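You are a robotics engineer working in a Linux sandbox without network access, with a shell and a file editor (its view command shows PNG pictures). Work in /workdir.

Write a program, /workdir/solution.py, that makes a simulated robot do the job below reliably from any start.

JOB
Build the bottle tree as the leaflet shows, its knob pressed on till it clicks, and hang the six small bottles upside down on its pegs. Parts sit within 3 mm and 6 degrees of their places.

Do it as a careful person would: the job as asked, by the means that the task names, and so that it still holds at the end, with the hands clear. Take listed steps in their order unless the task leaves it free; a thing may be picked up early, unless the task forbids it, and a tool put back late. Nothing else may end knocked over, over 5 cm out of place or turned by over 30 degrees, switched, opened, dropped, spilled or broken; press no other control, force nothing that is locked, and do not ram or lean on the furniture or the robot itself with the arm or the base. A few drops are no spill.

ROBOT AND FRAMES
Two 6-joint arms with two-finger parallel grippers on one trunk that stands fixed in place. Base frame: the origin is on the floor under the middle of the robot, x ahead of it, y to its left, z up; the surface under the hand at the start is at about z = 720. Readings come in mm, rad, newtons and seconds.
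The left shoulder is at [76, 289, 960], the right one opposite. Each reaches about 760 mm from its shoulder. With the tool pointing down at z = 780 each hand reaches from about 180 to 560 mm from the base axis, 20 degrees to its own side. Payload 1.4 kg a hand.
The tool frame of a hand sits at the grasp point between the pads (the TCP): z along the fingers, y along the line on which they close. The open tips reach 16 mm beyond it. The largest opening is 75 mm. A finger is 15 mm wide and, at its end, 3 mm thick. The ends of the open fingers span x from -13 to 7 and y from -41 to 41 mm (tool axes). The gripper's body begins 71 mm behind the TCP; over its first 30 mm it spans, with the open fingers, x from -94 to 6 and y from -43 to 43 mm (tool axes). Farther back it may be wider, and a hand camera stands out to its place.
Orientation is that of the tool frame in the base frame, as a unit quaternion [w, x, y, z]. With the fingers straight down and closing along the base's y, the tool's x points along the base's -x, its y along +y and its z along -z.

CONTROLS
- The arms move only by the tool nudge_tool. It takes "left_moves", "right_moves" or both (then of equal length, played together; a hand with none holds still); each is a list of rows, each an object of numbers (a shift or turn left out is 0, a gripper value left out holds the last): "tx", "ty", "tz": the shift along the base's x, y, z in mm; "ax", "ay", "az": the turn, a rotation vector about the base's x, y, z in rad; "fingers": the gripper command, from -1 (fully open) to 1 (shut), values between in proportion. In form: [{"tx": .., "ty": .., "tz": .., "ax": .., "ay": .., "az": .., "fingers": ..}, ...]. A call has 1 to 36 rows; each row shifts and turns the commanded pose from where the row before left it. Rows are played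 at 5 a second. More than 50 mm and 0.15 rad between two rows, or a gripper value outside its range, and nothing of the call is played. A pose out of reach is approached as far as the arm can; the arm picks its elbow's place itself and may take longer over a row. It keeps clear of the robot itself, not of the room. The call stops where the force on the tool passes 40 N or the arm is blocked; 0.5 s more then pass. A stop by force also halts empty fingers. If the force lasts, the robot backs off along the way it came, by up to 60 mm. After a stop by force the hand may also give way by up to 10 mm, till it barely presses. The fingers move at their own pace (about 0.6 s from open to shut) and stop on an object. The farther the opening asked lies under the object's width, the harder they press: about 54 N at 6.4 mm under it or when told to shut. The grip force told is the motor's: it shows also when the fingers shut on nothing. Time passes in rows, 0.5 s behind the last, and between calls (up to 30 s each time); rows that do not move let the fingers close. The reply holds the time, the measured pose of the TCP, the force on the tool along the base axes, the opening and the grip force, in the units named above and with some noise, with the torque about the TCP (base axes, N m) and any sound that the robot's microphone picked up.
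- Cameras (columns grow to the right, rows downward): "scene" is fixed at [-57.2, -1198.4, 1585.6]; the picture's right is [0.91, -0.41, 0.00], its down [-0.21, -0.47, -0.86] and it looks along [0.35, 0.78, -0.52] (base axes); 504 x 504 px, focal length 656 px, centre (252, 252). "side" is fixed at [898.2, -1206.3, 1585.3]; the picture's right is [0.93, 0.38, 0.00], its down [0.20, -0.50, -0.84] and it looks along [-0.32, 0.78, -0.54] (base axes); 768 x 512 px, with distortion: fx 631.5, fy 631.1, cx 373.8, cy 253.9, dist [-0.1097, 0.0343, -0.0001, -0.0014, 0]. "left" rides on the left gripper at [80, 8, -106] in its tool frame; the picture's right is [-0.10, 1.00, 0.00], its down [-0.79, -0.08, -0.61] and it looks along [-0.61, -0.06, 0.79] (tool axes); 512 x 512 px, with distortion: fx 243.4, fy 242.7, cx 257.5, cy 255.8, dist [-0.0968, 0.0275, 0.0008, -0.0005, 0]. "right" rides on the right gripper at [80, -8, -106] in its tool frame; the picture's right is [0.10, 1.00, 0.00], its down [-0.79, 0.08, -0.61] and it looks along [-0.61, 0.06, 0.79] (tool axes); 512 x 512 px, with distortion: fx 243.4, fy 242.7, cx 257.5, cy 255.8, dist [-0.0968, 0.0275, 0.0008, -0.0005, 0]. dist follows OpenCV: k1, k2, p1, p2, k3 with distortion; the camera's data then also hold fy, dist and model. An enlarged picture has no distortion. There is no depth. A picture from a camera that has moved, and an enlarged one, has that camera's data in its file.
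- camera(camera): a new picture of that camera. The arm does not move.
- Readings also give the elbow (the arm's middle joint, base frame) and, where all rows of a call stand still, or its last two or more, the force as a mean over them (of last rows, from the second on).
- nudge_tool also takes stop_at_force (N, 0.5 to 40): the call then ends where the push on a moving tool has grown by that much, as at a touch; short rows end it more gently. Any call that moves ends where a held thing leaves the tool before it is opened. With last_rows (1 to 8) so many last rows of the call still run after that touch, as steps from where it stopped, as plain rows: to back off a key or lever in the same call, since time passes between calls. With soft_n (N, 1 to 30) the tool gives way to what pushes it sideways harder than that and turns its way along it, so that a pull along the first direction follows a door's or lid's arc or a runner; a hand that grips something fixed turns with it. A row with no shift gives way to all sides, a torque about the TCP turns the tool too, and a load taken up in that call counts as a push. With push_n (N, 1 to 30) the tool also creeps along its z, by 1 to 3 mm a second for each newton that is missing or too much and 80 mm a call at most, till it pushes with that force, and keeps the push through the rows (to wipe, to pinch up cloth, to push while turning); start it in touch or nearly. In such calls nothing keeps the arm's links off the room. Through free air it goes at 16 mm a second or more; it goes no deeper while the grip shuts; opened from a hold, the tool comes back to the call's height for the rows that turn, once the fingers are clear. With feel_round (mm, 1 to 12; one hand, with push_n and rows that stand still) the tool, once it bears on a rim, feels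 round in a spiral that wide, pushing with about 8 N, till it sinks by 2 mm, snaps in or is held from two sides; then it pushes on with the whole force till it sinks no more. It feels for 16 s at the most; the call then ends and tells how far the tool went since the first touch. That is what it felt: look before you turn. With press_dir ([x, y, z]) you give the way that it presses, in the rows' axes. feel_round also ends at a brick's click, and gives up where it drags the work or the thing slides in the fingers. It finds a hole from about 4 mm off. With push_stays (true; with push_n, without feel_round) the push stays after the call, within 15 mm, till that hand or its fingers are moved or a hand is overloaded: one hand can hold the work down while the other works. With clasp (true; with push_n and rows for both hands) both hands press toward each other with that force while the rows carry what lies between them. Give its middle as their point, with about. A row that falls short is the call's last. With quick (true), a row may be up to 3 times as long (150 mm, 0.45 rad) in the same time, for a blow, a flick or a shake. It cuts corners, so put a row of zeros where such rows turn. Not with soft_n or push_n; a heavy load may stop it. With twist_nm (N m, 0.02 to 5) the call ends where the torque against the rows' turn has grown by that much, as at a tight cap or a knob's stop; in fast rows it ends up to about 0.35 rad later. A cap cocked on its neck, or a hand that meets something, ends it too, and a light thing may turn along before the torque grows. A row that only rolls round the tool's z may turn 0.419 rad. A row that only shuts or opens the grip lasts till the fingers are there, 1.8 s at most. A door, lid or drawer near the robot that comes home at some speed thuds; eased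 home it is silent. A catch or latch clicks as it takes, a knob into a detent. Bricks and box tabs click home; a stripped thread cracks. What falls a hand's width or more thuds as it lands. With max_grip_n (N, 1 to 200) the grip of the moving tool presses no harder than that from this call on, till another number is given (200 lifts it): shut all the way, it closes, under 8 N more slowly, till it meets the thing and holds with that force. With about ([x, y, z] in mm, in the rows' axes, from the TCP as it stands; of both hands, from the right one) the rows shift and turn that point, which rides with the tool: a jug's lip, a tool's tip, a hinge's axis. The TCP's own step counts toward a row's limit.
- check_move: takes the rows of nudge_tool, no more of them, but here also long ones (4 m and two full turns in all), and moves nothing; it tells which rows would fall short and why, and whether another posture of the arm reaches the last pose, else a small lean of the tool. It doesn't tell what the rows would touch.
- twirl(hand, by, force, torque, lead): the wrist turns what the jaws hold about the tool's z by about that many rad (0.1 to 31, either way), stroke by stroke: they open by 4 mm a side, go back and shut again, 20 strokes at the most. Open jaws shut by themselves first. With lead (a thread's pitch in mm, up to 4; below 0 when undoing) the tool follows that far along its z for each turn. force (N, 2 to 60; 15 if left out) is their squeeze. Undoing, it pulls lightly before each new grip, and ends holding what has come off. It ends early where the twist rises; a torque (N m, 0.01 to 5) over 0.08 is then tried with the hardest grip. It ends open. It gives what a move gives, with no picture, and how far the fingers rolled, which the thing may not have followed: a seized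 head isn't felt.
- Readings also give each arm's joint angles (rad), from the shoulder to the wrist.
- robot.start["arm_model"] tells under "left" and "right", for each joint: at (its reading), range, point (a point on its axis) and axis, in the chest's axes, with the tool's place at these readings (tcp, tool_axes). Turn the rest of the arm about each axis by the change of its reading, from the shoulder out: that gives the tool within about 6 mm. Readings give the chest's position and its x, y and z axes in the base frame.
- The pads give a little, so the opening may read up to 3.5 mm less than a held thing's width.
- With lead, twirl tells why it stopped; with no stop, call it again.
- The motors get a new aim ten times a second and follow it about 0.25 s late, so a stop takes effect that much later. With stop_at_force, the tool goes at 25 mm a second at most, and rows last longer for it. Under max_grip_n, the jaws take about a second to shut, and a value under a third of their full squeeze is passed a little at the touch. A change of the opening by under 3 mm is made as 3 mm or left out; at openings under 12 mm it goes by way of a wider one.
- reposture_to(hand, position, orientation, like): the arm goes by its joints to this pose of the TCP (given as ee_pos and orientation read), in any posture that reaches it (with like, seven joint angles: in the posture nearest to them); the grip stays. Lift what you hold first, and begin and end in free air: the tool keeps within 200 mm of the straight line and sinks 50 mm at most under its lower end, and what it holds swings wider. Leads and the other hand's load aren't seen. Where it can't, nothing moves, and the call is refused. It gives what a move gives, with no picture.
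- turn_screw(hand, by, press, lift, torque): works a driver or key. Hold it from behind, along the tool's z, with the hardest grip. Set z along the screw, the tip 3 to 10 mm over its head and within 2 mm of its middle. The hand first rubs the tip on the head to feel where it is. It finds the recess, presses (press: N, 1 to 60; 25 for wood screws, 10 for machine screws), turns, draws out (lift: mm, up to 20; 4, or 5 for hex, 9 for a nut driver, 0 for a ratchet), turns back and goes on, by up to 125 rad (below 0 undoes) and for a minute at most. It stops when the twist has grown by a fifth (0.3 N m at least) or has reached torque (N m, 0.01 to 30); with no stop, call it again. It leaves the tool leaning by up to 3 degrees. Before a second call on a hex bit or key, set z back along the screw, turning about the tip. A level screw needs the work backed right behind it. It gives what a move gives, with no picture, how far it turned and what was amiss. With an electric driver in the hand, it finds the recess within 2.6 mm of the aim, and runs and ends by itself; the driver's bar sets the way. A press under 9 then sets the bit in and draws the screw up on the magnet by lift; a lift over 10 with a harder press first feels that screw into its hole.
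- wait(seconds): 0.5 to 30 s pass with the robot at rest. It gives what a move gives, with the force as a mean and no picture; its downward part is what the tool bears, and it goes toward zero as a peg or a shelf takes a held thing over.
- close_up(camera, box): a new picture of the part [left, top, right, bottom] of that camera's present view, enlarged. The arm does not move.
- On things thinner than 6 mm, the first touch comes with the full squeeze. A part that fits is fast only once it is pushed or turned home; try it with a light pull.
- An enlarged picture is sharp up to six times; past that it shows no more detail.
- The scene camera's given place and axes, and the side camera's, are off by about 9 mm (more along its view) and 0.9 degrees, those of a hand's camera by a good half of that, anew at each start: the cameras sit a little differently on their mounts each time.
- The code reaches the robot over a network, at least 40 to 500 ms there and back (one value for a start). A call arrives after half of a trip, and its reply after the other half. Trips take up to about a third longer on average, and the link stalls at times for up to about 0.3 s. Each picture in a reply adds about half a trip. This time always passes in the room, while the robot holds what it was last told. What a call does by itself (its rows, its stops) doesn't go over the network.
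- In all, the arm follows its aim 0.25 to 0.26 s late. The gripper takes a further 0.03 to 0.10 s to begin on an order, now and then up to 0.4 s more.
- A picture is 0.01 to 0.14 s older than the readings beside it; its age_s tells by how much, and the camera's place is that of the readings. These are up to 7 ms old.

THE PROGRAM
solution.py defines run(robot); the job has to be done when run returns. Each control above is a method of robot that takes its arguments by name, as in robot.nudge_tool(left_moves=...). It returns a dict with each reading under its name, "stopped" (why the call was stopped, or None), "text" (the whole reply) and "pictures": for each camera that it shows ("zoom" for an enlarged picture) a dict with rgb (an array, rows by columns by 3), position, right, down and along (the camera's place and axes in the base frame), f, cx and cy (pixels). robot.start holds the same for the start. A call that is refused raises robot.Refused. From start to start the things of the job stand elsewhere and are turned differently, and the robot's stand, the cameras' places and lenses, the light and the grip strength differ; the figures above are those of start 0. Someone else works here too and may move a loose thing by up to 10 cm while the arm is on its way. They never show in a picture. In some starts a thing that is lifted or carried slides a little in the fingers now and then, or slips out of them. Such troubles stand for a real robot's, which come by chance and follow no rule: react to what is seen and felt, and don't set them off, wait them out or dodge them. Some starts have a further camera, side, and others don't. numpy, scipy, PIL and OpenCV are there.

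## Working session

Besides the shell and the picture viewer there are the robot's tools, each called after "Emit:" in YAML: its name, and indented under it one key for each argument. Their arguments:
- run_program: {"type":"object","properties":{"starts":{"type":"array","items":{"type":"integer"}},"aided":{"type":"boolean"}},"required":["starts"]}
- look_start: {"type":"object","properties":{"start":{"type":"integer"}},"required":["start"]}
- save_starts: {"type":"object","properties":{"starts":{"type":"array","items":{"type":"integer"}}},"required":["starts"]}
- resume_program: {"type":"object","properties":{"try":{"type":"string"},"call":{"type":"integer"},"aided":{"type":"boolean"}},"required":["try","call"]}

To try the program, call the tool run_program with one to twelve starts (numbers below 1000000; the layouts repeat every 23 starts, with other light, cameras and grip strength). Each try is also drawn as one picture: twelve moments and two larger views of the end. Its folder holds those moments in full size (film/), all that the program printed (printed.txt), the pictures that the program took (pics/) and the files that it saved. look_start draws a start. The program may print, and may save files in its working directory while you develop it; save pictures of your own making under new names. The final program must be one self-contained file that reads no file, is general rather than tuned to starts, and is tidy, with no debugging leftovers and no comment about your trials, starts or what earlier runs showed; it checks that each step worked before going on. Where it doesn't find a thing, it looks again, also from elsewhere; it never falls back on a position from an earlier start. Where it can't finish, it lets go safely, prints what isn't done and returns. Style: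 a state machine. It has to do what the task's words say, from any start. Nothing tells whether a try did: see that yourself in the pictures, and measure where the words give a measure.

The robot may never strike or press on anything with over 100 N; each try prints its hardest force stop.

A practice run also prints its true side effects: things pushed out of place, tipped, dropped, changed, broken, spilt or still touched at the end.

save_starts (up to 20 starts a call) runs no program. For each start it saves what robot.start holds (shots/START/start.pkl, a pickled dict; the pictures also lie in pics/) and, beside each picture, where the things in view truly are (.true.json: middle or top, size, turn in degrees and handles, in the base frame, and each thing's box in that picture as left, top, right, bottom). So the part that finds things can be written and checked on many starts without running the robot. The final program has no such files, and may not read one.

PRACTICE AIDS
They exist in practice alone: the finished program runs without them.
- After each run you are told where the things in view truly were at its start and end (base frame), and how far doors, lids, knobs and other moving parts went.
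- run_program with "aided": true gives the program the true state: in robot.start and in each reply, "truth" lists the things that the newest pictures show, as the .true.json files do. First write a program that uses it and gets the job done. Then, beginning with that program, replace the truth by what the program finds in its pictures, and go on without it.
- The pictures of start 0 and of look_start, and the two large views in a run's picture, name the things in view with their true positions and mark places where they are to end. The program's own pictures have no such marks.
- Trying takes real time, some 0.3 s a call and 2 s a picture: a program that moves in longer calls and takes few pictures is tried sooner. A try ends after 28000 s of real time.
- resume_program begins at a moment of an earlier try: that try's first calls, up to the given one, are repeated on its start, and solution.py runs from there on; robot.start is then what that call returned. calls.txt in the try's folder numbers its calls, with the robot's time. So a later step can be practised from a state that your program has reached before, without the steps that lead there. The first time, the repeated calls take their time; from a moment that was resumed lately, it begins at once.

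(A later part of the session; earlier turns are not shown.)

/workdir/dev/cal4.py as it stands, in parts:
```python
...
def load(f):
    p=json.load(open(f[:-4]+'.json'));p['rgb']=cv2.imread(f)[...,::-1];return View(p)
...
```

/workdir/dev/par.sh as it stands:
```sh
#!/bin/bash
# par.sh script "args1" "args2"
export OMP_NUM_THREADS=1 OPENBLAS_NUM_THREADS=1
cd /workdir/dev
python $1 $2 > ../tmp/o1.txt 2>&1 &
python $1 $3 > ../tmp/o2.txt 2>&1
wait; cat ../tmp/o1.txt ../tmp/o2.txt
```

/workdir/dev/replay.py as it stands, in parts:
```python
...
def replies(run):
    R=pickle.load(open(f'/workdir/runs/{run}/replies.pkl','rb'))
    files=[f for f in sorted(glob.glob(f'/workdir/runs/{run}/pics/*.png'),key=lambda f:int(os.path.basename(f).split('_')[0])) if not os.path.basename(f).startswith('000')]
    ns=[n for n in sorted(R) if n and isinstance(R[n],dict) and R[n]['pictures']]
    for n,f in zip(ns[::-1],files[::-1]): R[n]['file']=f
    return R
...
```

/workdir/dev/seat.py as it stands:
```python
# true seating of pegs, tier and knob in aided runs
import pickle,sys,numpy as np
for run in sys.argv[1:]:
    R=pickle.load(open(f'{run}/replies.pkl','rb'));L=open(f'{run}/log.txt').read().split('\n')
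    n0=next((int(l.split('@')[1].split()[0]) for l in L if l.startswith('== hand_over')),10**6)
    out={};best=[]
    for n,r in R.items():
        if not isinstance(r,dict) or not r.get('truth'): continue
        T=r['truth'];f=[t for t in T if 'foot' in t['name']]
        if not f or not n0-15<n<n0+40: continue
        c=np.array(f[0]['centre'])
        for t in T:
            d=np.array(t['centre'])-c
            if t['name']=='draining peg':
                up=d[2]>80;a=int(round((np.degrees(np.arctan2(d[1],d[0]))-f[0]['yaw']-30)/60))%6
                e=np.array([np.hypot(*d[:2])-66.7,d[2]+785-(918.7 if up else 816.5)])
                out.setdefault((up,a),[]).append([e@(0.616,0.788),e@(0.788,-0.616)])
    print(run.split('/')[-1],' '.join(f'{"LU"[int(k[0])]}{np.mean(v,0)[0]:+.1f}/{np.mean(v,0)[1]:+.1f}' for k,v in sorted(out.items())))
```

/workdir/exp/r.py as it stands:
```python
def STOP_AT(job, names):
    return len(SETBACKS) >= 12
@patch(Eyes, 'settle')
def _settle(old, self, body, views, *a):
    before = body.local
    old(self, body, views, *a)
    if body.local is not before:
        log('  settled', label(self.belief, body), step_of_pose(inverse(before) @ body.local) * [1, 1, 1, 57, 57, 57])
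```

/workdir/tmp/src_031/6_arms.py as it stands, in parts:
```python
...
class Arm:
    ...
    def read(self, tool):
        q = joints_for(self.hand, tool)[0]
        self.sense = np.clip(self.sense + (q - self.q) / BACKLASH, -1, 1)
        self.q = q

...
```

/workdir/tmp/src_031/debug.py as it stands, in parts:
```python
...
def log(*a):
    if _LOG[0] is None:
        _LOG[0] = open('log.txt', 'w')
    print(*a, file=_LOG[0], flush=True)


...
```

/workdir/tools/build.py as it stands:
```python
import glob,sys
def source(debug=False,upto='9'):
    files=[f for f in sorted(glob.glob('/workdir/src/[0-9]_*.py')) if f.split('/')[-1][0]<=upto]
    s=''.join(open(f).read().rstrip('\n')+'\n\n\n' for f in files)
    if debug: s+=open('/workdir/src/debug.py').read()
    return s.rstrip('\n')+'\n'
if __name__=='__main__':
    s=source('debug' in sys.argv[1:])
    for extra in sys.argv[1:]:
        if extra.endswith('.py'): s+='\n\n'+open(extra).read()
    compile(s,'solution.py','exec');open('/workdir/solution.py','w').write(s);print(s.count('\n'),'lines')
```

```bash
cd /workdir && export OMP_NUM_THREADS=1 OPENBLAS_NUM_THREADS=1 && grep -n "look_closely" src/*.py exp/r.py dev/t_smoke.py; python tools/build.py debug exp/r.py && cp -r src tmp/src_032; awk 'length>120' src/[1-8]*.py | wc -l; (cd dev; python t_smoke.py 2>&1 | tail -3)
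```

```text
3001 lines
0
335 ['turn'] choose ['the left arm stopped: drop']
The bottle tree is built and the six bottles hang on it.
754 ['inspect'] None []
```

Emit:
run_program:
  starts: [323,324,325,326,327,328,329,330]
  aided: true

```text
start 323: the program ran to its end; ended at 1094 s after 655 calls; force stops 0; side effects: none; picture: runs/032_start323/film.png
truly, at the start (base frame, mm): bottle tree foot middle [547.0, -56.0, 785.0], turned 90.0 degrees; upper tier middle [639.0, 173.0, 768.0], turned 108.0 degrees; draining peg middle [465.0, 271.0, 785.0], turned -102.0 degrees; small sauce bottle middle [345.0, -59.0, 800.0], turned -162.0 degrees; draining peg middle [514.0, 261.0, 785.0], turned -102.0 degrees; small sauce bottle middle [399.0, -533.0, 800.0], turned 71.0 degrees; draining peg middle [455.0, 222.0, 785.0], turned -102.0 degrees; small sauce bottle middle [452.0, -385.0, 800.0], turned 167.0 degrees; draining peg middle [504.0, 212.0, 785.0], turned -102.0 degrees; small sauce bottle middle [430.0, -263.0, 800.0], turned 73.0 degrees; draining peg middle [445.0, 173.0, 785.0], turned -102.0 degrees; small sauce bottle middle [542.0, -286.0, 800.0], turned 50.0 degrees; draining peg middle [494.0, 163.0, 785.0], turned -102.0 degrees; small sauce bottle middle [599.0, -397.0, 800.0], turned 123.0 degrees; top knob middle [674.0, 311.0, 738.0], turned 89.0 degrees; peg holder middle [480.0, 217.0, 740.0], turned -102.0 degrees
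truly, at the end (base frame, mm): bottle tree foot middle [510.0, -44.0, 785.0], turned -14.0 degrees; upper tier middle [512.0, -33.0, 878.0], turned -13.0 degrees; small sauce bottle middle [610.0, -16.0, 853.0], turned -91.0 degrees; small sauce bottle middle [534.0, 56.0, 956.0], turned -142.0 degrees; small sauce bottle middle [585.0, -115.0, 955.0], turned -107.0 degrees; small sauce bottle middle [436.0, 28.0, 853.0], turned 18.0 degrees; small sauce bottle middle [484.0, -144.0, 853.0], turned 147.0 degrees; small sauce bottle middle [411.0, -73.0, 956.0], turned -69.0 degrees; top knob middle [510.0, -44.0, 933.0], turned -29.0 degrees; peg holder middle [481.0, 216.0, 740.0], turned -102.0 degrees
The bottle tree is built and the six bottles hang on it.
calls 655 t 1092 cpu 65 {'survey': 1, 'turn': 5, 'fetch': 14, 'enter': 14, 'regrip': 0, 'put_down': 0, 'check': 14} []

start 324: the program ran to its end; ended at 1224 s after 762 calls; force stops 0; side effects: none; picture: runs/032_start324/film.png
truly, at the start (base frame, mm): bottle tree foot middle [586.0, -46.0, 785.0], turned 168.0 degrees; upper tier middle [365.0, -33.0, 768.0], turned 102.0 degrees; draining peg middle [472.0, 308.0, 785.0], turned -103.0 degrees; small sauce bottle middle [484.0, -313.0, 800.0], turned 109.0 degrees; draining peg middle [521.0, 297.0, 785.0], turned -103.0 degrees; small sauce bottle middle [456.0, -589.0, 800.0], turned 156.0 degrees; draining peg middle [460.0, 260.0, 785.0], turned -103.0 degrees; small sauce bottle middle [685.0, -328.0, 800.0], turned 96.0 degrees; draining peg middle [509.0, 248.0, 785.0], turned -103.0 degrees; small sauce bottle middle [624.0, -432.0, 800.0], turned 141.0 degrees; draining peg middle [449.0, 211.0, 785.0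], turned -103.0 degrees; small sauce bottle middle [493.0, -415.0, 800.0], turned -84.0 degrees; draining peg middle [497.0, 199.0, 785.0], turned -103.0 degrees; small sauce bottle middle [365.0, -470.0, 800.0], turned -11.0 degrees; top knob middle [665.0, 277.0, 738.0], turned -75.0 degrees; peg holder middle [485.0, 254.0, 740.0], turned -103.0 degrees
truly, at the end (base frame, mm): bottle tree foot middle [521.0, -10.0, 785.0], turned -124.0 degrees; upper tier middle [511.0, -15.0, 878.0], turned 116.0 degrees; small sauce bottle middle [614.0, 35.0, 853.0], turned 111.0 degrees; small sauce bottle middle [428.0, -55.0, 956.0], turned 123.0 degrees; small sauce bottle middle [513.0, -113.0, 853.0], turned 132.0 degrees; small sauce bottle middle [435.0, 48.0, 853.0], turned 96.0 degrees; small sauce bottle middle [529.0, 93.0, 955.0], turned 8.0 degrees; small sauce bottle middle [607.0, -68.0, 955.0], turned -98.0 degrees; top knob middle [521.0, -10.0, 933.0], turned -33.0 degrees; peg holder middle [486.0, 254.0, 740.0], turned -103.0 degrees
The bottle tree is built and the six bottles hang on it.
calls 762 t 1222 cpu 70 {'survey': 2, 'turn': 6, 'fetch': 18, 'enter': 14, 'regrip': 0, 'put_down': 0, 'check': 14} ['the knob is not where it was', 'the knob has moved', 'the knob has moved', 'the bottle has moved']

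start 325: the program ran to its end; ended at 914 s after 686 calls; force stops 0; side effects: none; picture: runs/032_start325/film.png
truly, at the start (base frame, mm): bottle tree foot middle [486.0, -38.0, 785.0], turned -76.0 degrees; upper tier middle [511.0, 234.0, 768.0], turned 91.0 degrees; draining peg middle [314.0, 294.0, 785.0], turned -74.0 degrees; small sauce bottle middle [689.0, -48.0, 800.0], turned 110.0 degrees; draining peg middle [363.0, 308.0, 785.0], turned -74.0 degrees; small sauce bottle middle [514.0, -353.0, 800.0], turned -100.0 degrees; draining peg middle [328.0, 246.0, 785.0], turned -74.0 degrees; small sauce bottle middle [445.0, -242.0, 800.0], turned -170.0 degrees; draining peg middle [376.0, 260.0, 785.0], turned -74.0 degrees; small sauce bottle middle [606.0, -252.0, 800.0], turned 68.0 degrees; draining peg middle [341.0, 198.0, 785.0], turned -74.0 degrees; small sauce bottle middle [702.0, -352.0, 800.0], turned 122.0 degrees; draining peg middle [390.0, 211.0, 785.0], turned -74.0 degrees; small sauce bottle middle [573.0, -487.0, 800.0], turned 158.0 degrees; top knob middle [537.0, 425.0, 738.0], turned -136.0 degrees; peg holder middle [352.0, 253.0, 740.0], turned -74.0 degrees
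truly, at the end (base frame, mm): bottle tree foot middle [489.0, -41.0, 785.0], turned 95.0 degrees; upper tier middle [495.0, -50.0, 878.0], turned -145.0 degrees; small sauce bottle middle [444.0, -135.0, 853.0], turned 134.0 degrees; small sauce bottle middle [548.0, -126.0, 956.0], turned 91.0 degrees; small sauce bottle middle [592.0, -33.0, 853.0], turned -104.0 degrees; small sauce bottle middle [429.0, 44.0, 853.0], turned -38.0 degrees; small sauce bottle middle [386.0, -49.0, 956.0], turned -24.0 degrees; small sauce bottle middle [533.0, 53.0, 956.0], turned 177.0 degrees; top knob middle [489.0, -41.0, 933.0], turned -13.0 degrees; peg holder middle [352.0, 251.0, 740.0], turned -75.0 degrees
The bottle tree is built and the six bottles hang on it.
calls 686 t 913 cpu 65 {'survey': 1, 'turn': 4, 'fetch': 15, 'enter': 14, 'regrip': 0, 'put_down': 0, 'check': 14} ['the upper tier has moved']

start 326: the program ran to its end; ended at 888 s after 699 calls; force stops 0; side effects: none; picture: runs/032_start326/film.png
truly, at the start (base frame, mm): bottle tree foot middle [453.0, -14.0, 785.0], turned -179.0 degrees; upper tier middle [487.0, 266.0, 768.0], turned 165.0 degrees; draining peg middle [306.0, 266.0, 785.0], turned -95.0 degrees; small sauce bottle middle [466.0, -332.0, 800.0], turned -110.0 degrees; draining peg middle [356.0, 261.0, 785.0], turned -95.0 degrees; small sauce bottle middle [765.0, -338.0, 800.0], turned 100.0 degrees; draining peg middle [301.0, 216.0, 785.0], turned -95.0 degrees; small sauce bottle middle [382.0, -416.0, 800.0], turned -43.0 degrees; draining peg middle [351.0, 211.0, 785.0], turned -95.0 degrees; small sauce bottle middle [588.0, -209.0, 800.0], turned 56.0 degrees; draining peg middle [297.0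, 166.0, 785.0], turned -95.0 degrees; small sauce bottle middle [740.0, -215.0, 800.0], turned -85.0 degrees; draining peg middle [347.0, 161.0, 785.0], turned -95.0 degrees; small sauce bottle middle [486.0, -470.0, 800.0], turned 96.0 degrees; top knob middle [532.0, 381.0, 738.0], turned 101.0 degrees; peg holder middle [326.0, 213.0, 740.0], turned -95.0 degrees
truly, at the end (base frame, mm): bottle tree foot middle [448.0, -35.0, 785.0], turned -31.0 degrees; upper tier middle [454.0, -26.0, 878.0], turned -32.0 degrees; small sauce bottle middle [345.0, -32.0, 956.0], turned -116.0 degrees; small sauce bottle middle [399.0, 56.0, 853.0], turned 43.0 degrees; small sauce bottle middle [498.0, -125.0, 956.0], turned -36.0 degrees; small sauce bottle middle [394.0, -124.0, 853.0], turned 139.0 degrees; small sauce bottle middle [552.0, -38.0, 853.0], turned -136.0 degrees; small sauce bottle middle [503.0, 53.0, 955.0], turned -171.0 degrees; top knob middle [448.0, -35.0, 933.0], turned -170.0 degrees; peg holder middle [327.0, 212.0, 740.0], turned -96.0 degrees
The bottle tree is built and the six bottles hang on it.
calls 699 t 887 cpu 68 {'survey': 2, 'turn': 3, 'fetch': 15, 'enter': 14, 'regrip': 0, 'put_down': 0, 'check': 14} ['a move was cut short (stopped in row 6 (righ']

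start 327: the program ran to its end; ended at 939 s after 704 calls; force stops 0; side effects: none; picture: runs/032_start327/film.png
truly, at the start (base frame, mm): bottle tree foot middle [427.0, 4.0, 785.0], turned -105.0 degrees; upper tier middle [523.0, 480.0, 768.0], turned -37.0 degrees; draining peg middle [465.0, 330.0, 785.0], turned -94.0 degrees; small sauce bottle middle [756.0, 5.0, 800.0], turned -163.0 degrees; draining peg middle [515.0, 327.0, 785.0], turned -94.0 degrees; small sauce bottle middle [572.0, -244.0, 800.0], turned 0.0 degrees; draining peg middle [462.0, 280.0, 785.0], turned -94.0 degrees; small sauce bottle middle [697.0, -210.0, 800.0], turned 130.0 degrees; draining peg middle [512.0, 277.0, 785.0], turned -94.0 degrees; small sauce bottle middle [441.0, -259.0, 800.0], turned 14.0 degrees; draining peg middle [459.0, 230.0, 785.0], turned -94.0 degrees; small sauce bottle middle [685.0, -420.0, 800.0], turned -83.0 degrees; draining peg middle [509.0, 227.0, 785.0], turned -94.0 degrees; small sauce bottle middle [545.0, -389.0, 800.0], turned -107.0 degrees; top knob middle [398.0, 482.0, 738.0], turned -113.0 degrees; peg holder middle [487.0, 278.0, 740.0], turned -94.0 degrees
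truly, at the end (base frame, mm): bottle tree foot middle [403.0, -5.0, 785.0], turned 80.0 degrees; upper tier middle [393.0, -3.0, 878.0], turned 80.0 degrees; small sauce bottle middle [470.0, 73.0, 956.0], turned 128.0 degrees; small sauce bottle middle [505.0, -23.0, 853.0], turned -91.0 degrees; small sauce bottle middle [337.0, -85.0, 853.0], turned 89.0 degrees; small sauce bottle middle [368.0, 92.0, 853.0], turned 22.0 degrees; small sauce bottle middle [439.0, -102.0, 956.0], turned 57.0 degrees; small sauce bottle middle [302.0, 13.0, 956.0], turned -132.0 degrees; top knob middle [404.0, -5.0, 933.0], turned -4.0 degrees; peg holder middle [487.0, 277.0, 740.0], turned -93.0 degrees
The bottle tree is built and the six bottles hang on it.
calls 704 t 938 cpu 74 {'survey': 1, 'turn': 4, 'fetch': 15, 'enter': 14, 'regrip': 0, 'put_down': 1, 'check': 14} []

start 328: the program ran to its end; ended at 933 s after 753 calls; force stops 0; side effects: none; picture: runs/032_start328/film.png
truly, at the start (base frame, mm): bottle tree foot middle [501.0, 58.0, 785.0], turned 87.0 degrees; upper tier middle [581.0, 341.0, 768.0], turned -8.0 degrees; draining peg middle [399.0, 347.0, 785.0], turned -71.0 degrees; small sauce bottle middle [497.0, -144.0, 800.0], turned -127.0 degrees; draining peg middle [447.0, 363.0, 785.0], turned -71.0 degrees; small sauce bottle middle [510.0, -298.0, 800.0], turned -24.0 degrees; draining peg middle [415.0, 300.0, 785.0], turned -71.0 degrees; small sauce bottle middle [691.0, -73.0, 800.0], turned 151.0 degrees; draining peg middle [463.0, 316.0, 785.0], turned -71.0 degrees; small sauce bottle middle [522.0, -405.0, 800.0], turned 79.0 degrees; draining peg middle [431.0, 252.0, 785.0], turned -71.0 degrees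; small sauce bottle middle [420.0, -413.0, 800.0], turned -111.0 degrees; draining peg middle [479.0, 268.0, 785.0], turned -71.0 degrees; small sauce bottle middle [684.0, -288.0, 800.0], turned 50.0 degrees; top knob middle [494.0, 512.0, 738.0], turned -105.0 degrees; peg holder middle [439.0, 308.0, 740.0], turned -71.0 degrees
truly, at the end (base frame, mm): bottle tree foot middle [495.0, 35.0, 785.0], turned -24.0 degrees; upper tier middle [502.0, 26.0, 878.0], turned -145.0 degrees; small sauce bottle middle [598.0, 45.0, 853.0], turned -96.0 degrees; small sauce bottle middle [392.0, 25.0, 955.0], turned 142.0 degrees; small sauce bottle middle [453.0, -60.0, 853.0], turned 132.0 degrees; small sauce bottle middle [555.0, -50.0, 955.0], turned 10.0 degrees; small sauce bottle middle [539.0, 127.0, 956.0], turned 41.0 degrees; small sauce bottle middle [435.0, 119.0, 853.0], turned 49.0 degrees; top knob middle [495.0, 35.0, 933.0], turned 80.0 degrees; peg holder middle [441.0, 309.0, 740.0], turned -72.0 degrees
The bottle tree is built and the six bottles hang on it.
calls 753 t 932 cpu 80 {'survey': 1, 'turn': 4, 'fetch': 14, 'enter': 14, 'regrip': 0, 'put_down': 0, 'check': 14} []

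start 329: the program ran to its end; ended at 1004 s after 692 calls; force stops 0; side effects: none; picture: runs/032_start329/film.png
truly, at the start (base frame, mm): bottle tree foot middle [470.0, -71.0, 785.0], turned -74.0 degrees; upper tier middle [379.0, 384.0, 768.0], turned 93.0 degrees; draining peg middle [342.0, 263.0, 785.0], turned -111.0 degrees; small sauce bottle middle [485.0, -379.0, 800.0], turned 113.0 degrees; draining peg middle [389.0, 245.0, 785.0], turned -111.0 degrees; small sauce bottle middle [375.0, -481.0, 800.0], turned 78.0 degrees; draining peg middle [324.0, 216.0, 785.0], turned -111.0 degrees; small sauce bottle middle [576.0, -449.0, 800.0], turned -94.0 degrees; draining peg middle [371.0, 198.0, 785.0], turned -111.0 degrees; small sauce bottle middle [679.0, -94.0, 800.0], turned -112.0 degrees; draining peg middle [306.0, 169.0, 785.0], turned -111.0 degrees; small sauce bottle middle [636.0, -300.0, 800.0], turned 98.0 degrees; draining peg middle [353.0, 151.0, 785.0], turned -111.0 degrees; small sauce bottle middle [464.0, -297.0, 800.0], turned -160.0 degrees; top knob middle [621.0, 335.0, 738.0], turned 11.0 degrees; peg holder middle [347.0, 207.0, 740.0], turned -111.0 degrees
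truly, at the end (base frame, mm): bottle tree foot middle [472.0, -76.0, 785.0], turned 95.0 degrees; upper tier middle [478.0, -85.0, 878.0], turned -144.0 degrees; small sauce bottle middle [369.0, -87.0, 955.0], turned -26.0 degrees; small sauce bottle middle [515.0, 19.0, 955.0], turned -68.0 degrees; small sauce bottle middle [532.0, -160.0, 956.0], turned 126.0 degrees; small sauce bottle middle [429.0, -170.0, 853.0], turned 3.0 degrees; small sauce bottle middle [412.0, 9.0, 853.0], turned -121.0 degrees; small sauce bottle middle [575.0, -66.0, 853.0], turned -106.0 degrees; top knob middle [472.0, -76.0, 933.0], turned 137.0 degrees; peg holder middle [348.0, 207.0, 740.0], turned -112.0 degrees
The bottle tree is built and the six bottles hang on it.
calls 692 t 1003 cpu 68 {'survey': 1, 'turn': 4, 'fetch': 14, 'enter': 14, 'regrip': 0, 'put_down': 0, 'check': 14} []

start 330: the program ran to its end; ended at 1088 s after 733 calls; force stops 0; side effects: none; picture: runs/032_start330/film.png
truly, at the start (base frame, mm): bottle tree foot middle [537.0, -127.0, 785.0], turned -93.0 degrees; upper tier middle [613.0, 334.0, 768.0], turned 11.0 degrees; draining peg middle [448.0, 193.0, 785.0], turned -121.0 degrees; small sauce bottle middle [498.0, -356.0, 800.0], turned 171.0 degrees; draining peg middle [491.0, 167.0, 785.0], turned -121.0 degrees; small sauce bottle middle [488.0, -513.0, 800.0], turned 96.0 degrees; draining peg middle [423.0, 150.0, 785.0], turned -121.0 degrees; small sauce bottle middle [412.0, -607.0, 800.0], turned -74.0 degrees; draining peg middle [466.0, 124.0, 785.0], turned -121.0 degrees; small sauce bottle middle [650.0, -345.0, 800.0], turned 139.0 degrees; draining peg middle [397.0, 107.0, 785.0],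 turned -121.0 degrees; small sauce bottle middle [592.0, -573.0, 800.0], turned 115.0 degrees; draining peg middle [440.0, 81.0, 785.0], turned -121.0 degrees; small sauce bottle middle [398.0, -507.0, 800.0], turned 71.0 degrees; top knob middle [601.0, 116.0, 738.0], turned -1.0 degrees; peg holder middle [444.0, 137.0, 740.0], turned -121.0 degrees
truly, at the end (base frame, mm): bottle tree foot middle [521.0, -89.0, 785.0], turned -137.0 degrees; upper tier middle [525.0, -79.0, 878.0], turned -19.0 degrees; small sauce bottle middle [450.0, -13.0, 853.0], turned 87.0 degrees; small sauce bottle middle [491.0, -189.0, 853.0], turned 137.0 degrees; small sauce bottle middle [419.0, -107.0, 956.0], turned -60.0 degrees; small sauce bottle middle [622.0, -66.0, 853.0], turned 120.0 degrees; small sauce bottle middle [590.0, -167.0, 955.0], turned 44.0 degrees; small sauce bottle middle [554.0, 9.0, 955.0], turned 124.0 degrees; top knob middle [521.0, -89.0, 933.0], turned -20.0 degrees; peg holder middle [444.0, 136.0, 740.0], turned -120.0 degrees
The bottle tree is built and the six bottles hang on it.
calls 733 t 1086 cpu 69 {'survey': 1, 'turn': 5, 'fetch': 14, 'enter': 14, 'regrip': 0, 'put_down': 0, 'check': 14} []
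```

```bash
cd /workdir && export OMP_NUM_THREADS=1 OPENBLAS_NUM_THREADS=1; python dev/seat.py runs/032_*; python - <<'E'
import glob,re,numpy as np
rows=[]
for f in sorted(glob.glob('runs/032_*/log.txt')):
    L=open(f).read().split('\n');part=None;st=None;last={}
    for l in L:
        if l.startswith('== '):
            st=l.split()[1];at=l.split()[2]
            if st=='approach': part=l.split()[-1]
        if st=='check' and l.startswith('  miss'):
            last[at]=[float(x) for x in re.findall(r'-?\d+\.\d*',l)][2]
    print(f[5:17],list(last.values()))
E
grep -E "^== (fetch|put_down|survey)|SETBACK|find" runs/032_start324/log.txt | cut -c1-70 | head -14 | tr '\n' ';'; python - <<'E'
import pickle
R=pickle.load(open('/workdir/runs/032_start324/replies.pkl','rb'));last=None
for n,r in R.items():
    if isinstance(r,dict) and r.get('truth') and n<110:
        for t in r['truth']:
            if 'knob' in t['name']:
                c=[round(x) for x in t['centre']]
                if c!=last and c[2]<745: print(n,c,end='; ');last=c
E
```

```text
032_start323 L+0.8/+0.5 L+0.8/+0.2 L+0.3/-0.4 U+0.3/-0.1 U+0.3/-0.1 U+0.3/-0.1
032_start324 L+0.8/+0.2 L+0.9/+0.6 L+1.2/+0.8 U-0.0/-0.5 U+0.2/-0.2 U-0.1/-0.6
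032_start325 L+1.1/+0.6 L+0.5/+0.0 L+0.8/+0.3 U+0.1/-0.4 U+0.4/+0.0 U+0.2/-0.2
032_start326 L+0.8/+0.3 L+0.7/+0.1 L+0.7/+0.2 U+1.6/-0.1 U+0.1/-2.0 U+0.6/+0.2
032_start327 L+0.3/-0.4 L+0.8/+0.4 L+0.7/+0.1 U-0.3/-0.8 U+0.6/+0.3 U-0.1/-0.7
032_start328 L+1.2/+0.7 L+0.6/-0.0 L+0.5/-0.2 U+0.5/+0.1 U-0.1/-0.6 U+1.3/-0.5
032_start329 L+0.8/+0.3 L+0.7/+0.2 L+0.8/+0.3 U+0.0/-0.5 U+0.1/-0.3 U+0.5/+0.1
032_start330 L+0.7/+0.1 L+0.6/-0.0 L+1.0/+0.4 U+0.4/-1.6 U+1.6/-0.0 U+0.7/+0.4
032_start323 [0.2, -0.2, 0.1, -0.2, 0.4, 0.4, 0.5]
032_start324 [-0.3, -0.4, -0.5, 0.0, -0.1, 0.3, 0.2]
032_start325 [0.2, 0.2, -0.1, 0.3, 0.1, 0.3, 0.3]
032_start326 [0.1, -0.1, 0.0, 0.1, 0.1, 1.3, 0.5]
032_start327 [-0.3, 0.1, -0.1, 0.1, 0.1, 0.1, 0.2]
032_start328 [-0.1, 0.1, -0.1, -0.0, 0.2, 0.3, 0.6]
032_start329 [-0.1, 0.0, -0.1, 0.0, 0.2, 0.3, 0.1]
032_start330 [-0.2, 0.3, -0.1, 0.1, 1.4, 0.5, 0.2]
== survey @10 t16 cpu0 ;  find foot0 True [568.1 -33.5 720. ] yaw 79 up 1.00;  find hold0 True [466.4 258.9 720. ] yaw 77 up 1.00;  find tier0 True [361.6 -27.  720. ] yaw 73 up 1.00;  find bott0 True [ 674.8 -321.4  719.9] yaw 0 up 1.00;  find bott1 True [ 616.4 -427.6  720. ] yaw 0 up 1.00;  find bott2 True [ 475.8 -310.3  720. ] yaw -0 up 1.00;  find bott3 True [ 486.  -411.8  719.9] yaw -0 up 1.00;  find bott4 True [ 358.1 -469.2  720. ] yaw 0 up 1.00;  find bott5 True [ 450.7 -587.3  720. ] yaw 0 up 1.00;  find knob0 True [647.7 284.8 720. ] yaw -0 up 1.00;== fetch @15 t16 cpu11 right tier0;== fetch @53 t76 cpu13 left knob0;  !! SETBACK the knob is not where it was;0 [665, 277, 738]; 55 [712, 307, 738]; 56 [734, 322, 738]; 102 [734, 323, 738]; 
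```

```bash
cd /workdir && export OMP_NUM_THREADS=1 OPENBLAS_NUM_THREADS=1 && python tools/build.py && python -m py_compile solution.py && sed -n 1,32p solution.py && grep -nE "truth|open\(|pickle|imwrite|debug|TODO|sleep|start [0-9]|runs/|\.wait\(" solution.py; grep -n "print(" solution.py; python - <<'E'
import re,ast
s=open('/workdir/solution.py').read();t=ast.parse(s)
names={n.name for n in ast.walk(t) if isinstance(n,(ast.FunctionDef,ast.ClassDef))}|{n.id for b in t.body if isinstance(b,ast.Assign) for x in b.targets for n in ast.walk(x) if isinstance(n,ast.Name)}
print('unused',[n for n in names if len(re.findall(r'\b'+n+r'\b',s))<2])
E
dev/par.sh t_same.py 032_start326 032_start324 | tail -6; cp solution.py tmp/solution_033.py; md5sum solution.py
```

```text
2698 lines
"""Builds the bottle tree as its leaflet shows and hangs the six bottles on its pegs.

The arms and cameras are not where they are read to be, so one Kalman filter holds their errors
together with the poses of all things, and every picture is matched against models of the parts.
A state machine works through the leaflet on top of that. Lengths are in mm, angles in rad.
"""
from dataclasses import dataclass, replace
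from functools import lru_cache

import cv2
import numpy as np
from scipy.linalg import block_diag
from scipy.sparse.csgraph import dijkstra
from scipy.spatial import ConvexHull
from scipy.spatial.transform import Rotation

# ------------------------------------------------------------------------------------- geometry

TABLE = 720.0
UP, LEVEL = np.array([0.0, 0.0, 1.0]), np.array([1.0, 1.0, 0.0])
DEG = np.pi / 180


def norm(v):
    return np.linalg.norm(v, axis=-1)


def unit(v):
    v = np.asarray(v, float)
    return v / np.maximum(norm(v), 1e-12)[..., None]


1967:        def in_the_open(hand, tools):
1973:        given, giving = in_the_open(giver, held @ inverse(part.local))
1974:        taken, taking = in_the_open(taker, held @ wanted.grasp)
2679:        print('The bottle tree is built and the six bottles hang on it.')
2683:        print(f'Not done: {", ".join(self.undone()) or "the last check"}; {self.setbacks[-1]}.')
2694:                print(f'While letting go: {trouble}.')
unused []
The bottle tree is built and the six bottles hang on it.
032_start326 699 of 699 worst 0 59s
The bottle tree is built and the six bottles hang on it.
032_start324 762 of 762 worst 0 60s
9367b19cd8a1957f414d36f3dab2dfd9  solution.py
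```

Emit:
run_program:
  starts: [400,401,402,403,404,405,406,407]

```text
start 400: the program ran to its end; ended at 1079 s after 676 calls; force stops 0; side effects: none; picture: runs/033_start400/film.png
truly, at the start (base frame, mm): bottle tree foot middle [398.0, 158.0, 785.0], turned -83.0 degrees; upper tier middle [566.0, 381.0, 768.0], turned 99.0 degrees; draining peg middle [300.0, 470.0, 785.0], turned -84.0 degrees; small sauce bottle middle [453.0, -161.0, 800.0], turned -139.0 degrees; draining peg middle [350.0, 475.0, 785.0], turned -84.0 degrees; small sauce bottle middle [678.0, 89.0, 800.0], turned 88.0 degrees; draining peg middle [305.0, 420.0, 785.0], turned -84.0 degrees; small sauce bottle middle [380.0, -49.0, 800.0], turned 114.0 degrees; draining peg middle [355.0, 426.0, 785.0], turned -84.0 degrees; small sauce bottle middle [624.0, -288.0, 800.0], turned 148.0 degrees; draining peg middle [311.0, 371.0, 785.0], turned -84.0 degrees; small sauce bottle middle [567.0, -50.0, 800.0], turned -125.0 degrees; draining peg middle [361.0, 376.0, 785.0], turned -84.0 degrees; small sauce bottle middle [664.0, -187.0, 800.0], turned 85.0 degrees; top knob middle [502.0, 575.0, 738.0], turned 123.0 degrees; peg holder middle [330.0, 423.0, 740.0], turned -84.0 degrees
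truly, at the end (base frame, mm): bottle tree foot middle [408.0, 149.0, 785.0], turned -13.0 degrees; upper tier middle [397.0, 146.0, 878.0], turned 107.0 degrees; small sauce bottle middle [482.0, 77.0, 955.0], turned -88.0 degrees; small sauce bottle middle [507.0, 179.0, 853.0], turned 88.0 degrees; small sauce bottle middle [332.0, 220.0, 853.0], turned 59.0 degrees; small sauce bottle middle [432.0, 248.0, 956.0], turned -32.0 degrees; small sauce bottle middle [384.0, 49.0, 853.0], turned -167.0 degrees; small sauce bottle middle [309.0, 119.0, 955.0], turned 116.0 degrees; top knob middle [408.0, 149.0, 933.0], turned 139.0 degrees; peg holder middle [334.0, 424.0, 740.0], turned -84.0 degrees
The bottle tree is built and the six bottles hang on it.

start 401: the program ran to its end; ended at 876 s after 646 calls; force stops 0; side effects: none; picture: runs/033_start401/film.png
truly, at the start (base frame, mm): bottle tree foot middle [447.0, -109.0, 785.0], turned -5.0 degrees; upper tier middle [612.0, 94.0, 768.0], turned 158.0 degrees; draining peg middle [423.0, 209.0, 785.0], turned -74.0 degrees; small sauce bottle middle [332.0, -421.0, 800.0], turned -155.0 degrees; draining peg middle [471.0, 223.0, 785.0], turned -74.0 degrees; small sauce bottle middle [435.0, -519.0, 800.0], turned 71.0 degrees; draining peg middle [437.0, 161.0, 785.0], turned -74.0 degrees; small sauce bottle middle [285.0, -648.0, 800.0], turned -85.0 degrees; draining peg middle [485.0, 175.0, 785.0], turned -74.0 degrees; small sauce bottle middle [312.0, -511.0, 800.0], turned 21.0 degrees; draining peg middle [451.0, 113.0, 785.0], turned -74.0 degrees; small sauce bottle middle [451.0, -398.0, 800.0], turned -144.0 degrees; draining peg middle [499.0, 127.0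, 785.0], turned -74.0 degrees; small sauce bottle middle [648.0, -364.0, 800.0], turned -145.0 degrees; top knob middle [608.0, 216.0, 738.0], turned -112.0 degrees; peg holder middle [461.0, 168.0, 740.0], turned -74.0 degrees
truly, at the end (base frame, mm): bottle tree foot middle [443.0, -76.0, 785.0], turned 125.0 degrees; upper tier middle [453.0, -81.0, 878.0], turned -115.0 degrees; small sauce bottle middle [528.0, -17.0, 853.0], turned 148.0 degrees; small sauce bottle middle [537.0, -120.0, 955.0], turned 154.0 degrees; small sauce bottle middle [360.0, -138.0, 956.0], turned -157.0 degrees; small sauce bottle middle [433.0, 27.0, 956.0], turned 110.0 degrees; small sauce bottle middle [349.0, -32.0, 853.0], turned 143.0 degrees; small sauce bottle middle [451.0, -180.0, 853.0], turned 165.0 degrees; top knob middle [443.0, -76.0, 933.0], turned -1.0 degrees; peg holder middle [463.0, 167.0, 740.0], turned -73.0 degrees
The bottle tree is built and the six bottles hang on it.

start 402: the program ran to its end; ended at 1033 s after 827 calls; force stops 0; side effects: none; picture: runs/033_start402/film.png
truly, at the start (base frame, mm): bottle tree foot middle [598.0, -88.0, 785.0], turned 86.0 degrees; upper tier middle [674.0, 160.0, 768.0], turned -140.0 degrees; draining peg middle [468.0, 215.0, 785.0], turned -78.0 degrees; small sauce bottle middle [420.0, -286.0, 800.0], turned 172.0 degrees; draining peg middle [517.0, 226.0, 785.0], turned -78.0 degrees; small sauce bottle middle [393.0, -96.0, 800.0], turned 107.0 degrees; draining peg middle [478.0, 167.0, 785.0], turned -78.0 degrees; small sauce bottle middle [500.0, -311.0, 800.0], turned 55.0 degrees; draining peg middle [527.0, 177.0, 785.0], turned -78.0 degrees; small sauce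 bottle middle [441.0, -502.0, 800.0], turned 121.0 degrees; draining peg middle [488.0, 118.0, 785.0], turned -78.0 degrees; small sauce bottle middle [699.0, -285.0, 800.0], turned 53.0 degrees; draining peg middle [537.0, 128.0, 785.0], turned -78.0 degrees; small sauce bottle middle [632.0, -408.0, 800.0], turned -172.0 degrees; top knob middle [638.0, 279.0, 738.0], turned -157.0 degrees; peg holder middle [503.0, 172.0, 740.0], turned -78.0 degrees
truly, at the end (base frame, mm): bottle tree foot middle [507.0, -83.0, 785.0], turned -22.0 degrees; upper tier middle [496.0, -84.0, 878.0], turned 99.0 degrees; small sauce bottle middle [405.0, -100.0, 955.0], turned -83.0 degrees; small sauce bottle middle [610.0, -67.0, 853.0], turned -35.0 degrees; small sauce bottle middle [443.0, -1.0, 853.0], turned 63.0 degrees; small sauce bottle middle [541.0, 15.0, 956.0], turned -171.0 degrees; small sauce bottle middle [469.0, -179.0, 853.0], turned 74.0 degrees; small sauce bottle middle [572.0, -162.0, 955.0], turned 70.0 degrees; top knob middle [507.0, -82.0, 933.0], turned 33.0 degrees; peg holder middle [503.0, 171.0, 740.0], turned -78.0 degrees
The bottle tree is built and the six bottles hang on it.

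start 403: the program ran to its end; ended at 866 s after 647 calls; force stops 0; side effects: none; picture: runs/033_start403/film.png
truly, at the start (base frame, mm): bottle tree foot middle [500.0, -49.0, 785.0], turned -93.0 degrees; upper tier middle [572.0, 186.0, 768.0], turned 88.0 degrees; draining peg middle [414.0, 254.0, 785.0], turned -121.0 degrees; small sauce bottle middle [511.0, -277.0, 800.0], turned -23.0 degrees; draining peg middle [457.0, 228.0, 785.0], turned -121.0 degrees; small sauce bottle middle [383.0, -499.0, 800.0], turned 97.0 degrees; draining peg middle [388.0, 211.0, 785.0], turned -121.0 degrees; small sauce bottle middle [679.0, -374.0, 800.0], turned -34.0 degrees; draining peg middle [431.0, 185.0, 785.0], turned -121.0 degrees; small sauce bottle middle [707.0, -173.0, 800.0], turned -159.0 degrees; draining peg middle [363.0, 168.0, 785.0], turned -121.0 degrees; small sauce bottle middle [398.0, -269.0, 800.0], turned -149.0 degrees; draining peg middle [406.0, 142.0, 785.0], turned -121.0 degrees; small sauce bottle middle [437.0, -380.0, 800.0], turned -43.0 degrees; top knob middle [549.0, 448.0, 738.0], turned 165.0 degrees; peg holder middle [410.0, 198.0, 740.0], turned -121.0 degrees
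truly, at the end (base frame, mm): bottle tree foot middle [491.0, -42.0, 785.0], turned 95.0 degrees; upper tier middle [495.0, -32.0, 878.0], turned -25.0 degrees; small sauce bottle middle [594.0, -34.0, 853.0], turned 86.0 degrees; small sauce bottle middle [534.0, 52.0, 955.0], turned -80.0 degrees; small sauce bottle middle [388.0, -52.0, 955.0], turned 112.0 degrees; small sauce bottle middle [447.0, -136.0, 853.0], turned -11.0 degrees; small sauce bottle middle [432.0, 43.0, 853.0], turned 146.0 degrees; small sauce bottle middle [551.0, -127.0, 955.0], turned 67.0 degrees; top knob middle [491.0, -42.0, 933.0], turned -54.0 degrees; peg holder middle [410.0, 197.0, 740.0], turned -121.0 degrees
The bottle tree is built and the six bottles hang on it.

start 404: the program ran to its end; ended at 1178 s after 795 calls; force stops 0; side effects: none; picture: runs/033_start404/film.png
truly, at the start (base frame, mm): bottle tree foot middle [485.0, -162.0, 785.0], turned -171.0 degrees; upper tier middle [617.0, 98.0, 768.0], turned -162.0 degrees; draining peg middle [418.0, 191.0, 785.0], turned -100.0 degrees; small sauce bottle middle [408.0, -378.0, 800.0], turned 136.0 degrees; draining peg middle [468.0, 182.0, 785.0], turned -100.0 degrees; small sauce bottle middle [358.0, -493.0, 800.0], turned -159.0 degrees; draining peg middle [410.0, 141.0, 785.0], turned -100.0 degrees; small sauce bottle middle [604.0, -602.0, 800.0], turned 40.0 degrees; draining peg middle [459.0, 133.0, 785.0], turned -100.0 degrees; small sauce bottle middle [499.0, -430.0, 800.0], turned 41.0 degrees; draining peg middle [401.0, 92.0, 785.0], turned -100.0 degrees; small sauce bottle middle [710.0, -217.0, 800.0], turned -147.0 degrees; draining peg middle [450.0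, 84.0, 785.0], turned -100.0 degrees; small sauce bottle middle [822.0, -227.0, 800.0], turned 79.0 degrees; top knob middle [616.0, 330.0, 738.0], turned 44.0 degrees; peg holder middle [434.0, 137.0, 740.0], turned -100.0 degrees
truly, at the end (base frame, mm): bottle tree foot middle [474.0, -142.0, 785.0], turned -21.0 degrees; upper tier middle [477.0, -129.0, 879.0], turned -21.0 degrees; small sauce bottle middle [436.0, -238.0, 853.0], turned 47.0 degrees; small sauce bottle middle [370.0, -149.0, 956.0], turned 57.0 degrees; small sauce bottle middle [510.0, -37.0, 950.0], turned -110.0 degrees; draining peg middle [514.0, -188.0, 925.0], turned -3.0 degrees; small sauce bottle middle [577.0, -127.0, 853.0], turned -26.0 degrees; small sauce bottle middle [409.0, -61.0, 853.0], turned -47.0 degrees; small sauce bottle middle [822.0, -227.0, 800.0], turned 79.0 degrees; top knob middle [472.0, -135.0, 934.0], turned 145.0 degrees; peg holder middle [434.0, 139.0, 740.0], turned -101.0 degrees
Not done: the upper bottles; neither hand can take the bottle.

start 405: the program ran to its end; ended at 917 s after 669 calls; force stops 0; side effects: none; picture: runs/033_start405/film.png
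truly, at the start (base frame, mm): bottle tree foot middle [413.0, 3.0, 785.0], turned 1.0 degrees; upper tier middle [564.0, 248.0, 768.0], turned -3.0 degrees; draining peg middle [404.0, 314.0, 785.0], turned -89.0 degrees; small sauce bottle middle [416.0, -250.0, 800.0], turned -35.0 degrees; draining peg middle [454.0, 316.0, 785.0], turned -89.0 degrees; small sauce bottle middle [635.0, -106.0, 800.0], turned 167.0 degrees; draining peg middle [405.0, 264.0, 785.0], turned -89.0 degrees; small sauce bottle middle [486.0, -330.0, 800.0], turned 103.0 degrees; draining peg middle [455.0, 266.0, 785.0], turned -89.0 degrees; small sauce bottle middle [600.0, 137.0, 800.0], turned -95.0 degrees; draining peg middle [407.0, 214.0, 785.0], turned -89.0 degrees; small sauce bottle middle [609.0, -324.0, 800.0], turned 171.0 degrees; draining peg middle [457.0, 216.0, 785.0], turned -89.0 degrees; small sauce bottle middle [337.0, -378.0, 800.0], turned 144.0 degrees; top knob middle [389.0, 470.0, 738.0], turned -172.0 degrees; peg holder middle [430.0, 265.0, 740.0], turned -89.0 degrees
truly, at the end (base frame, mm): bottle tree foot middle [410.0, -16.0, 785.0], turned -149.0 degrees; upper tier middle [416.0, -25.0, 878.0], turned -149.0 degrees; small sauce bottle middle [357.0, 73.0, 853.0], turned 38.0 degrees; small sauce bottle middle [359.0, -106.0, 853.0], turned 50.0 degrees; small sauce bottle middle [464.0, -104.0, 955.0], turned -149.0 degrees; small sauce bottle middle [514.0, -14.0, 853.0], turned -122.0 degrees; small sauce bottle middle [307.0, -19.0, 955.0], turned -87.0 degrees; small sauce bottle middle [457.0, 75.0, 956.0], turned 135.0 degrees; top knob middle [410.0, -16.0, 933.0], turned -35.0 degrees; peg holder middle [433.0, 265.0, 740.0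], turned -89.0 degrees
The bottle tree is built and the six bottles hang on it.

start 406: the program ran to its end; ended at 993 s after 667 calls; force stops 0; side effects: none; picture: runs/033_start406/film.png
truly, at the start (base frame, mm): bottle tree foot middle [519.0, 8.0, 785.0], turned -5.0 degrees; upper tier middle [384.0, 465.0, 768.0], turned -40.0 degrees; draining peg middle [534.0, 335.0, 785.0], turned -117.0 degrees; small sauce bottle middle [518.0, -241.0, 800.0], turned -156.0 degrees; draining peg middle [579.0, 312.0, 785.0], turned -117.0 degrees; small sauce bottle middle [419.0, -335.0, 800.0], turned -30.0 degrees; draining peg middle [511.0, 291.0, 785.0], turned -117.0 degrees; small sauce bottle middle [741.0, -261.0, 800.0], turned -142.0 degrees; draining peg middle [556.0, 268.0, 785.0], turned -117.0 degrees; small sauce bottle middle [438.0, -208.0, 800.0], turned -175.0 degrees; draining peg middle [489.0, 246.0, 785.0], turned -117.0 degrees; small sauce bottle middle [556.0, -356.0, 800.0], turned -158.0 degrees; draining peg middle [533.0, 223.0, 785.0], turned -117.0 degrees; small sauce bottle middle [780.0, -363.0, 800.0], turned -44.0 degrees; top knob middle [656.0, 339.0, 738.0], turned 25.0 degrees; peg holder middle [534.0, 279.0, 740.0], turned -117.0 degrees
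truly, at the end (base frame, mm): bottle tree foot middle [503.0, -16.0, 785.0], turned -132.0 degrees; upper tier middle [493.0, -20.0, 878.0], turned 108.0 degrees; small sauce bottle middle [602.0, 17.0, 853.0], turned -95.0 degrees; small sauce bottle middle [580.0, -86.0, 956.0], turned 67.0 degrees; small sauce bottle middle [426.0, 53.0, 853.0], turned -101.0 degrees; small sauce bottle middle [482.0, -117.0, 853.0], turned 14.0 degrees; small sauce bottle middle [526.0, 84.0, 956.0], turned -128.0 degrees; small sauce bottle middle [405.0, -50.0, 955.0], turned 143.0 degrees; top knob middle [503.0, -16.0, 933.0], turned -92.0 degrees; peg holder middle [535.0, 279.0, 740.0], turned -117.0 degrees
The bottle tree is built and the six bottles hang on it.

start 407: the program ran to its end; ended at 952 s after 696 calls; force stops 0; side effects: none; picture: runs/033_start407/film.png
truly, at the start (base frame, mm): bottle tree foot middle [477.0, -14.0, 785.0], turned -93.0 degrees; upper tier middle [650.0, 220.0, 768.0], turned 37.0 degrees; draining peg middle [445.0, 296.0, 785.0], turned -74.0 degrees; small sauce bottle middle [445.0, -236.0, 800.0], turned -86.0 degrees; draining peg middle [493.0, 310.0, 785.0], turned -74.0 degrees; small sauce bottle middle [659.0, -174.0, 800.0], turned 79.0 degrees; draining peg middle [459.0, 248.0, 785.0], turned -74.0 degrees; small sauce bottle middle [592.0, -254.0, 800.0], turned 15.0 degrees; draining peg middle [507.0, 262.0, 785.0], turned -74.0 degrees; small sauce bottle middle [733.0, -288.0, 800.0], turned -48.0 degrees; draining peg middle [472.0, 200.0, 785.0], turned -74.0 degrees; small sauce bottle middle [474.0, -338.0, 800.0], turned -147.0 degrees; draining peg middle [520.0, 214.0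, 785.0], turned -74.0 degrees; small sauce bottle middle [654.0, -389.0, 800.0], turned -67.0 degrees; top knob middle [562.0, 414.0, 738.0], turned 178.0 degrees; peg holder middle [483.0, 255.0, 740.0], turned -74.0 degrees
truly, at the end (base frame, mm): bottle tree foot middle [478.0, -18.0, 785.0], turned 108.0 degrees; upper tier middle [486.0, -25.0, 878.0], turned -132.0 degrees; small sauce bottle middle [577.0, 14.0, 853.0], turned -164.0 degrees; small sauce bottle middle [457.0, -119.0, 853.0], turned 142.0 degrees; small sauce bottle middle [401.0, 51.0, 853.0], turned 3.0 degrees; small sauce bottle middle [380.0, -50.0, 955.0], turned 139.0 degrees; small sauce bottle middle [554.0, -87.0, 956.0], turned -147.0 degrees; small sauce bottle middle [501.0, 83.0, 956.0], turned 82.0 degrees; top knob middle [478.0, -18.0, 933.0], turned -31.0 degrees; peg holder middle [482.0, 253.0, 740.0], turned -74.0 degrees
The bottle tree is built and the six bottles hang on it.
```

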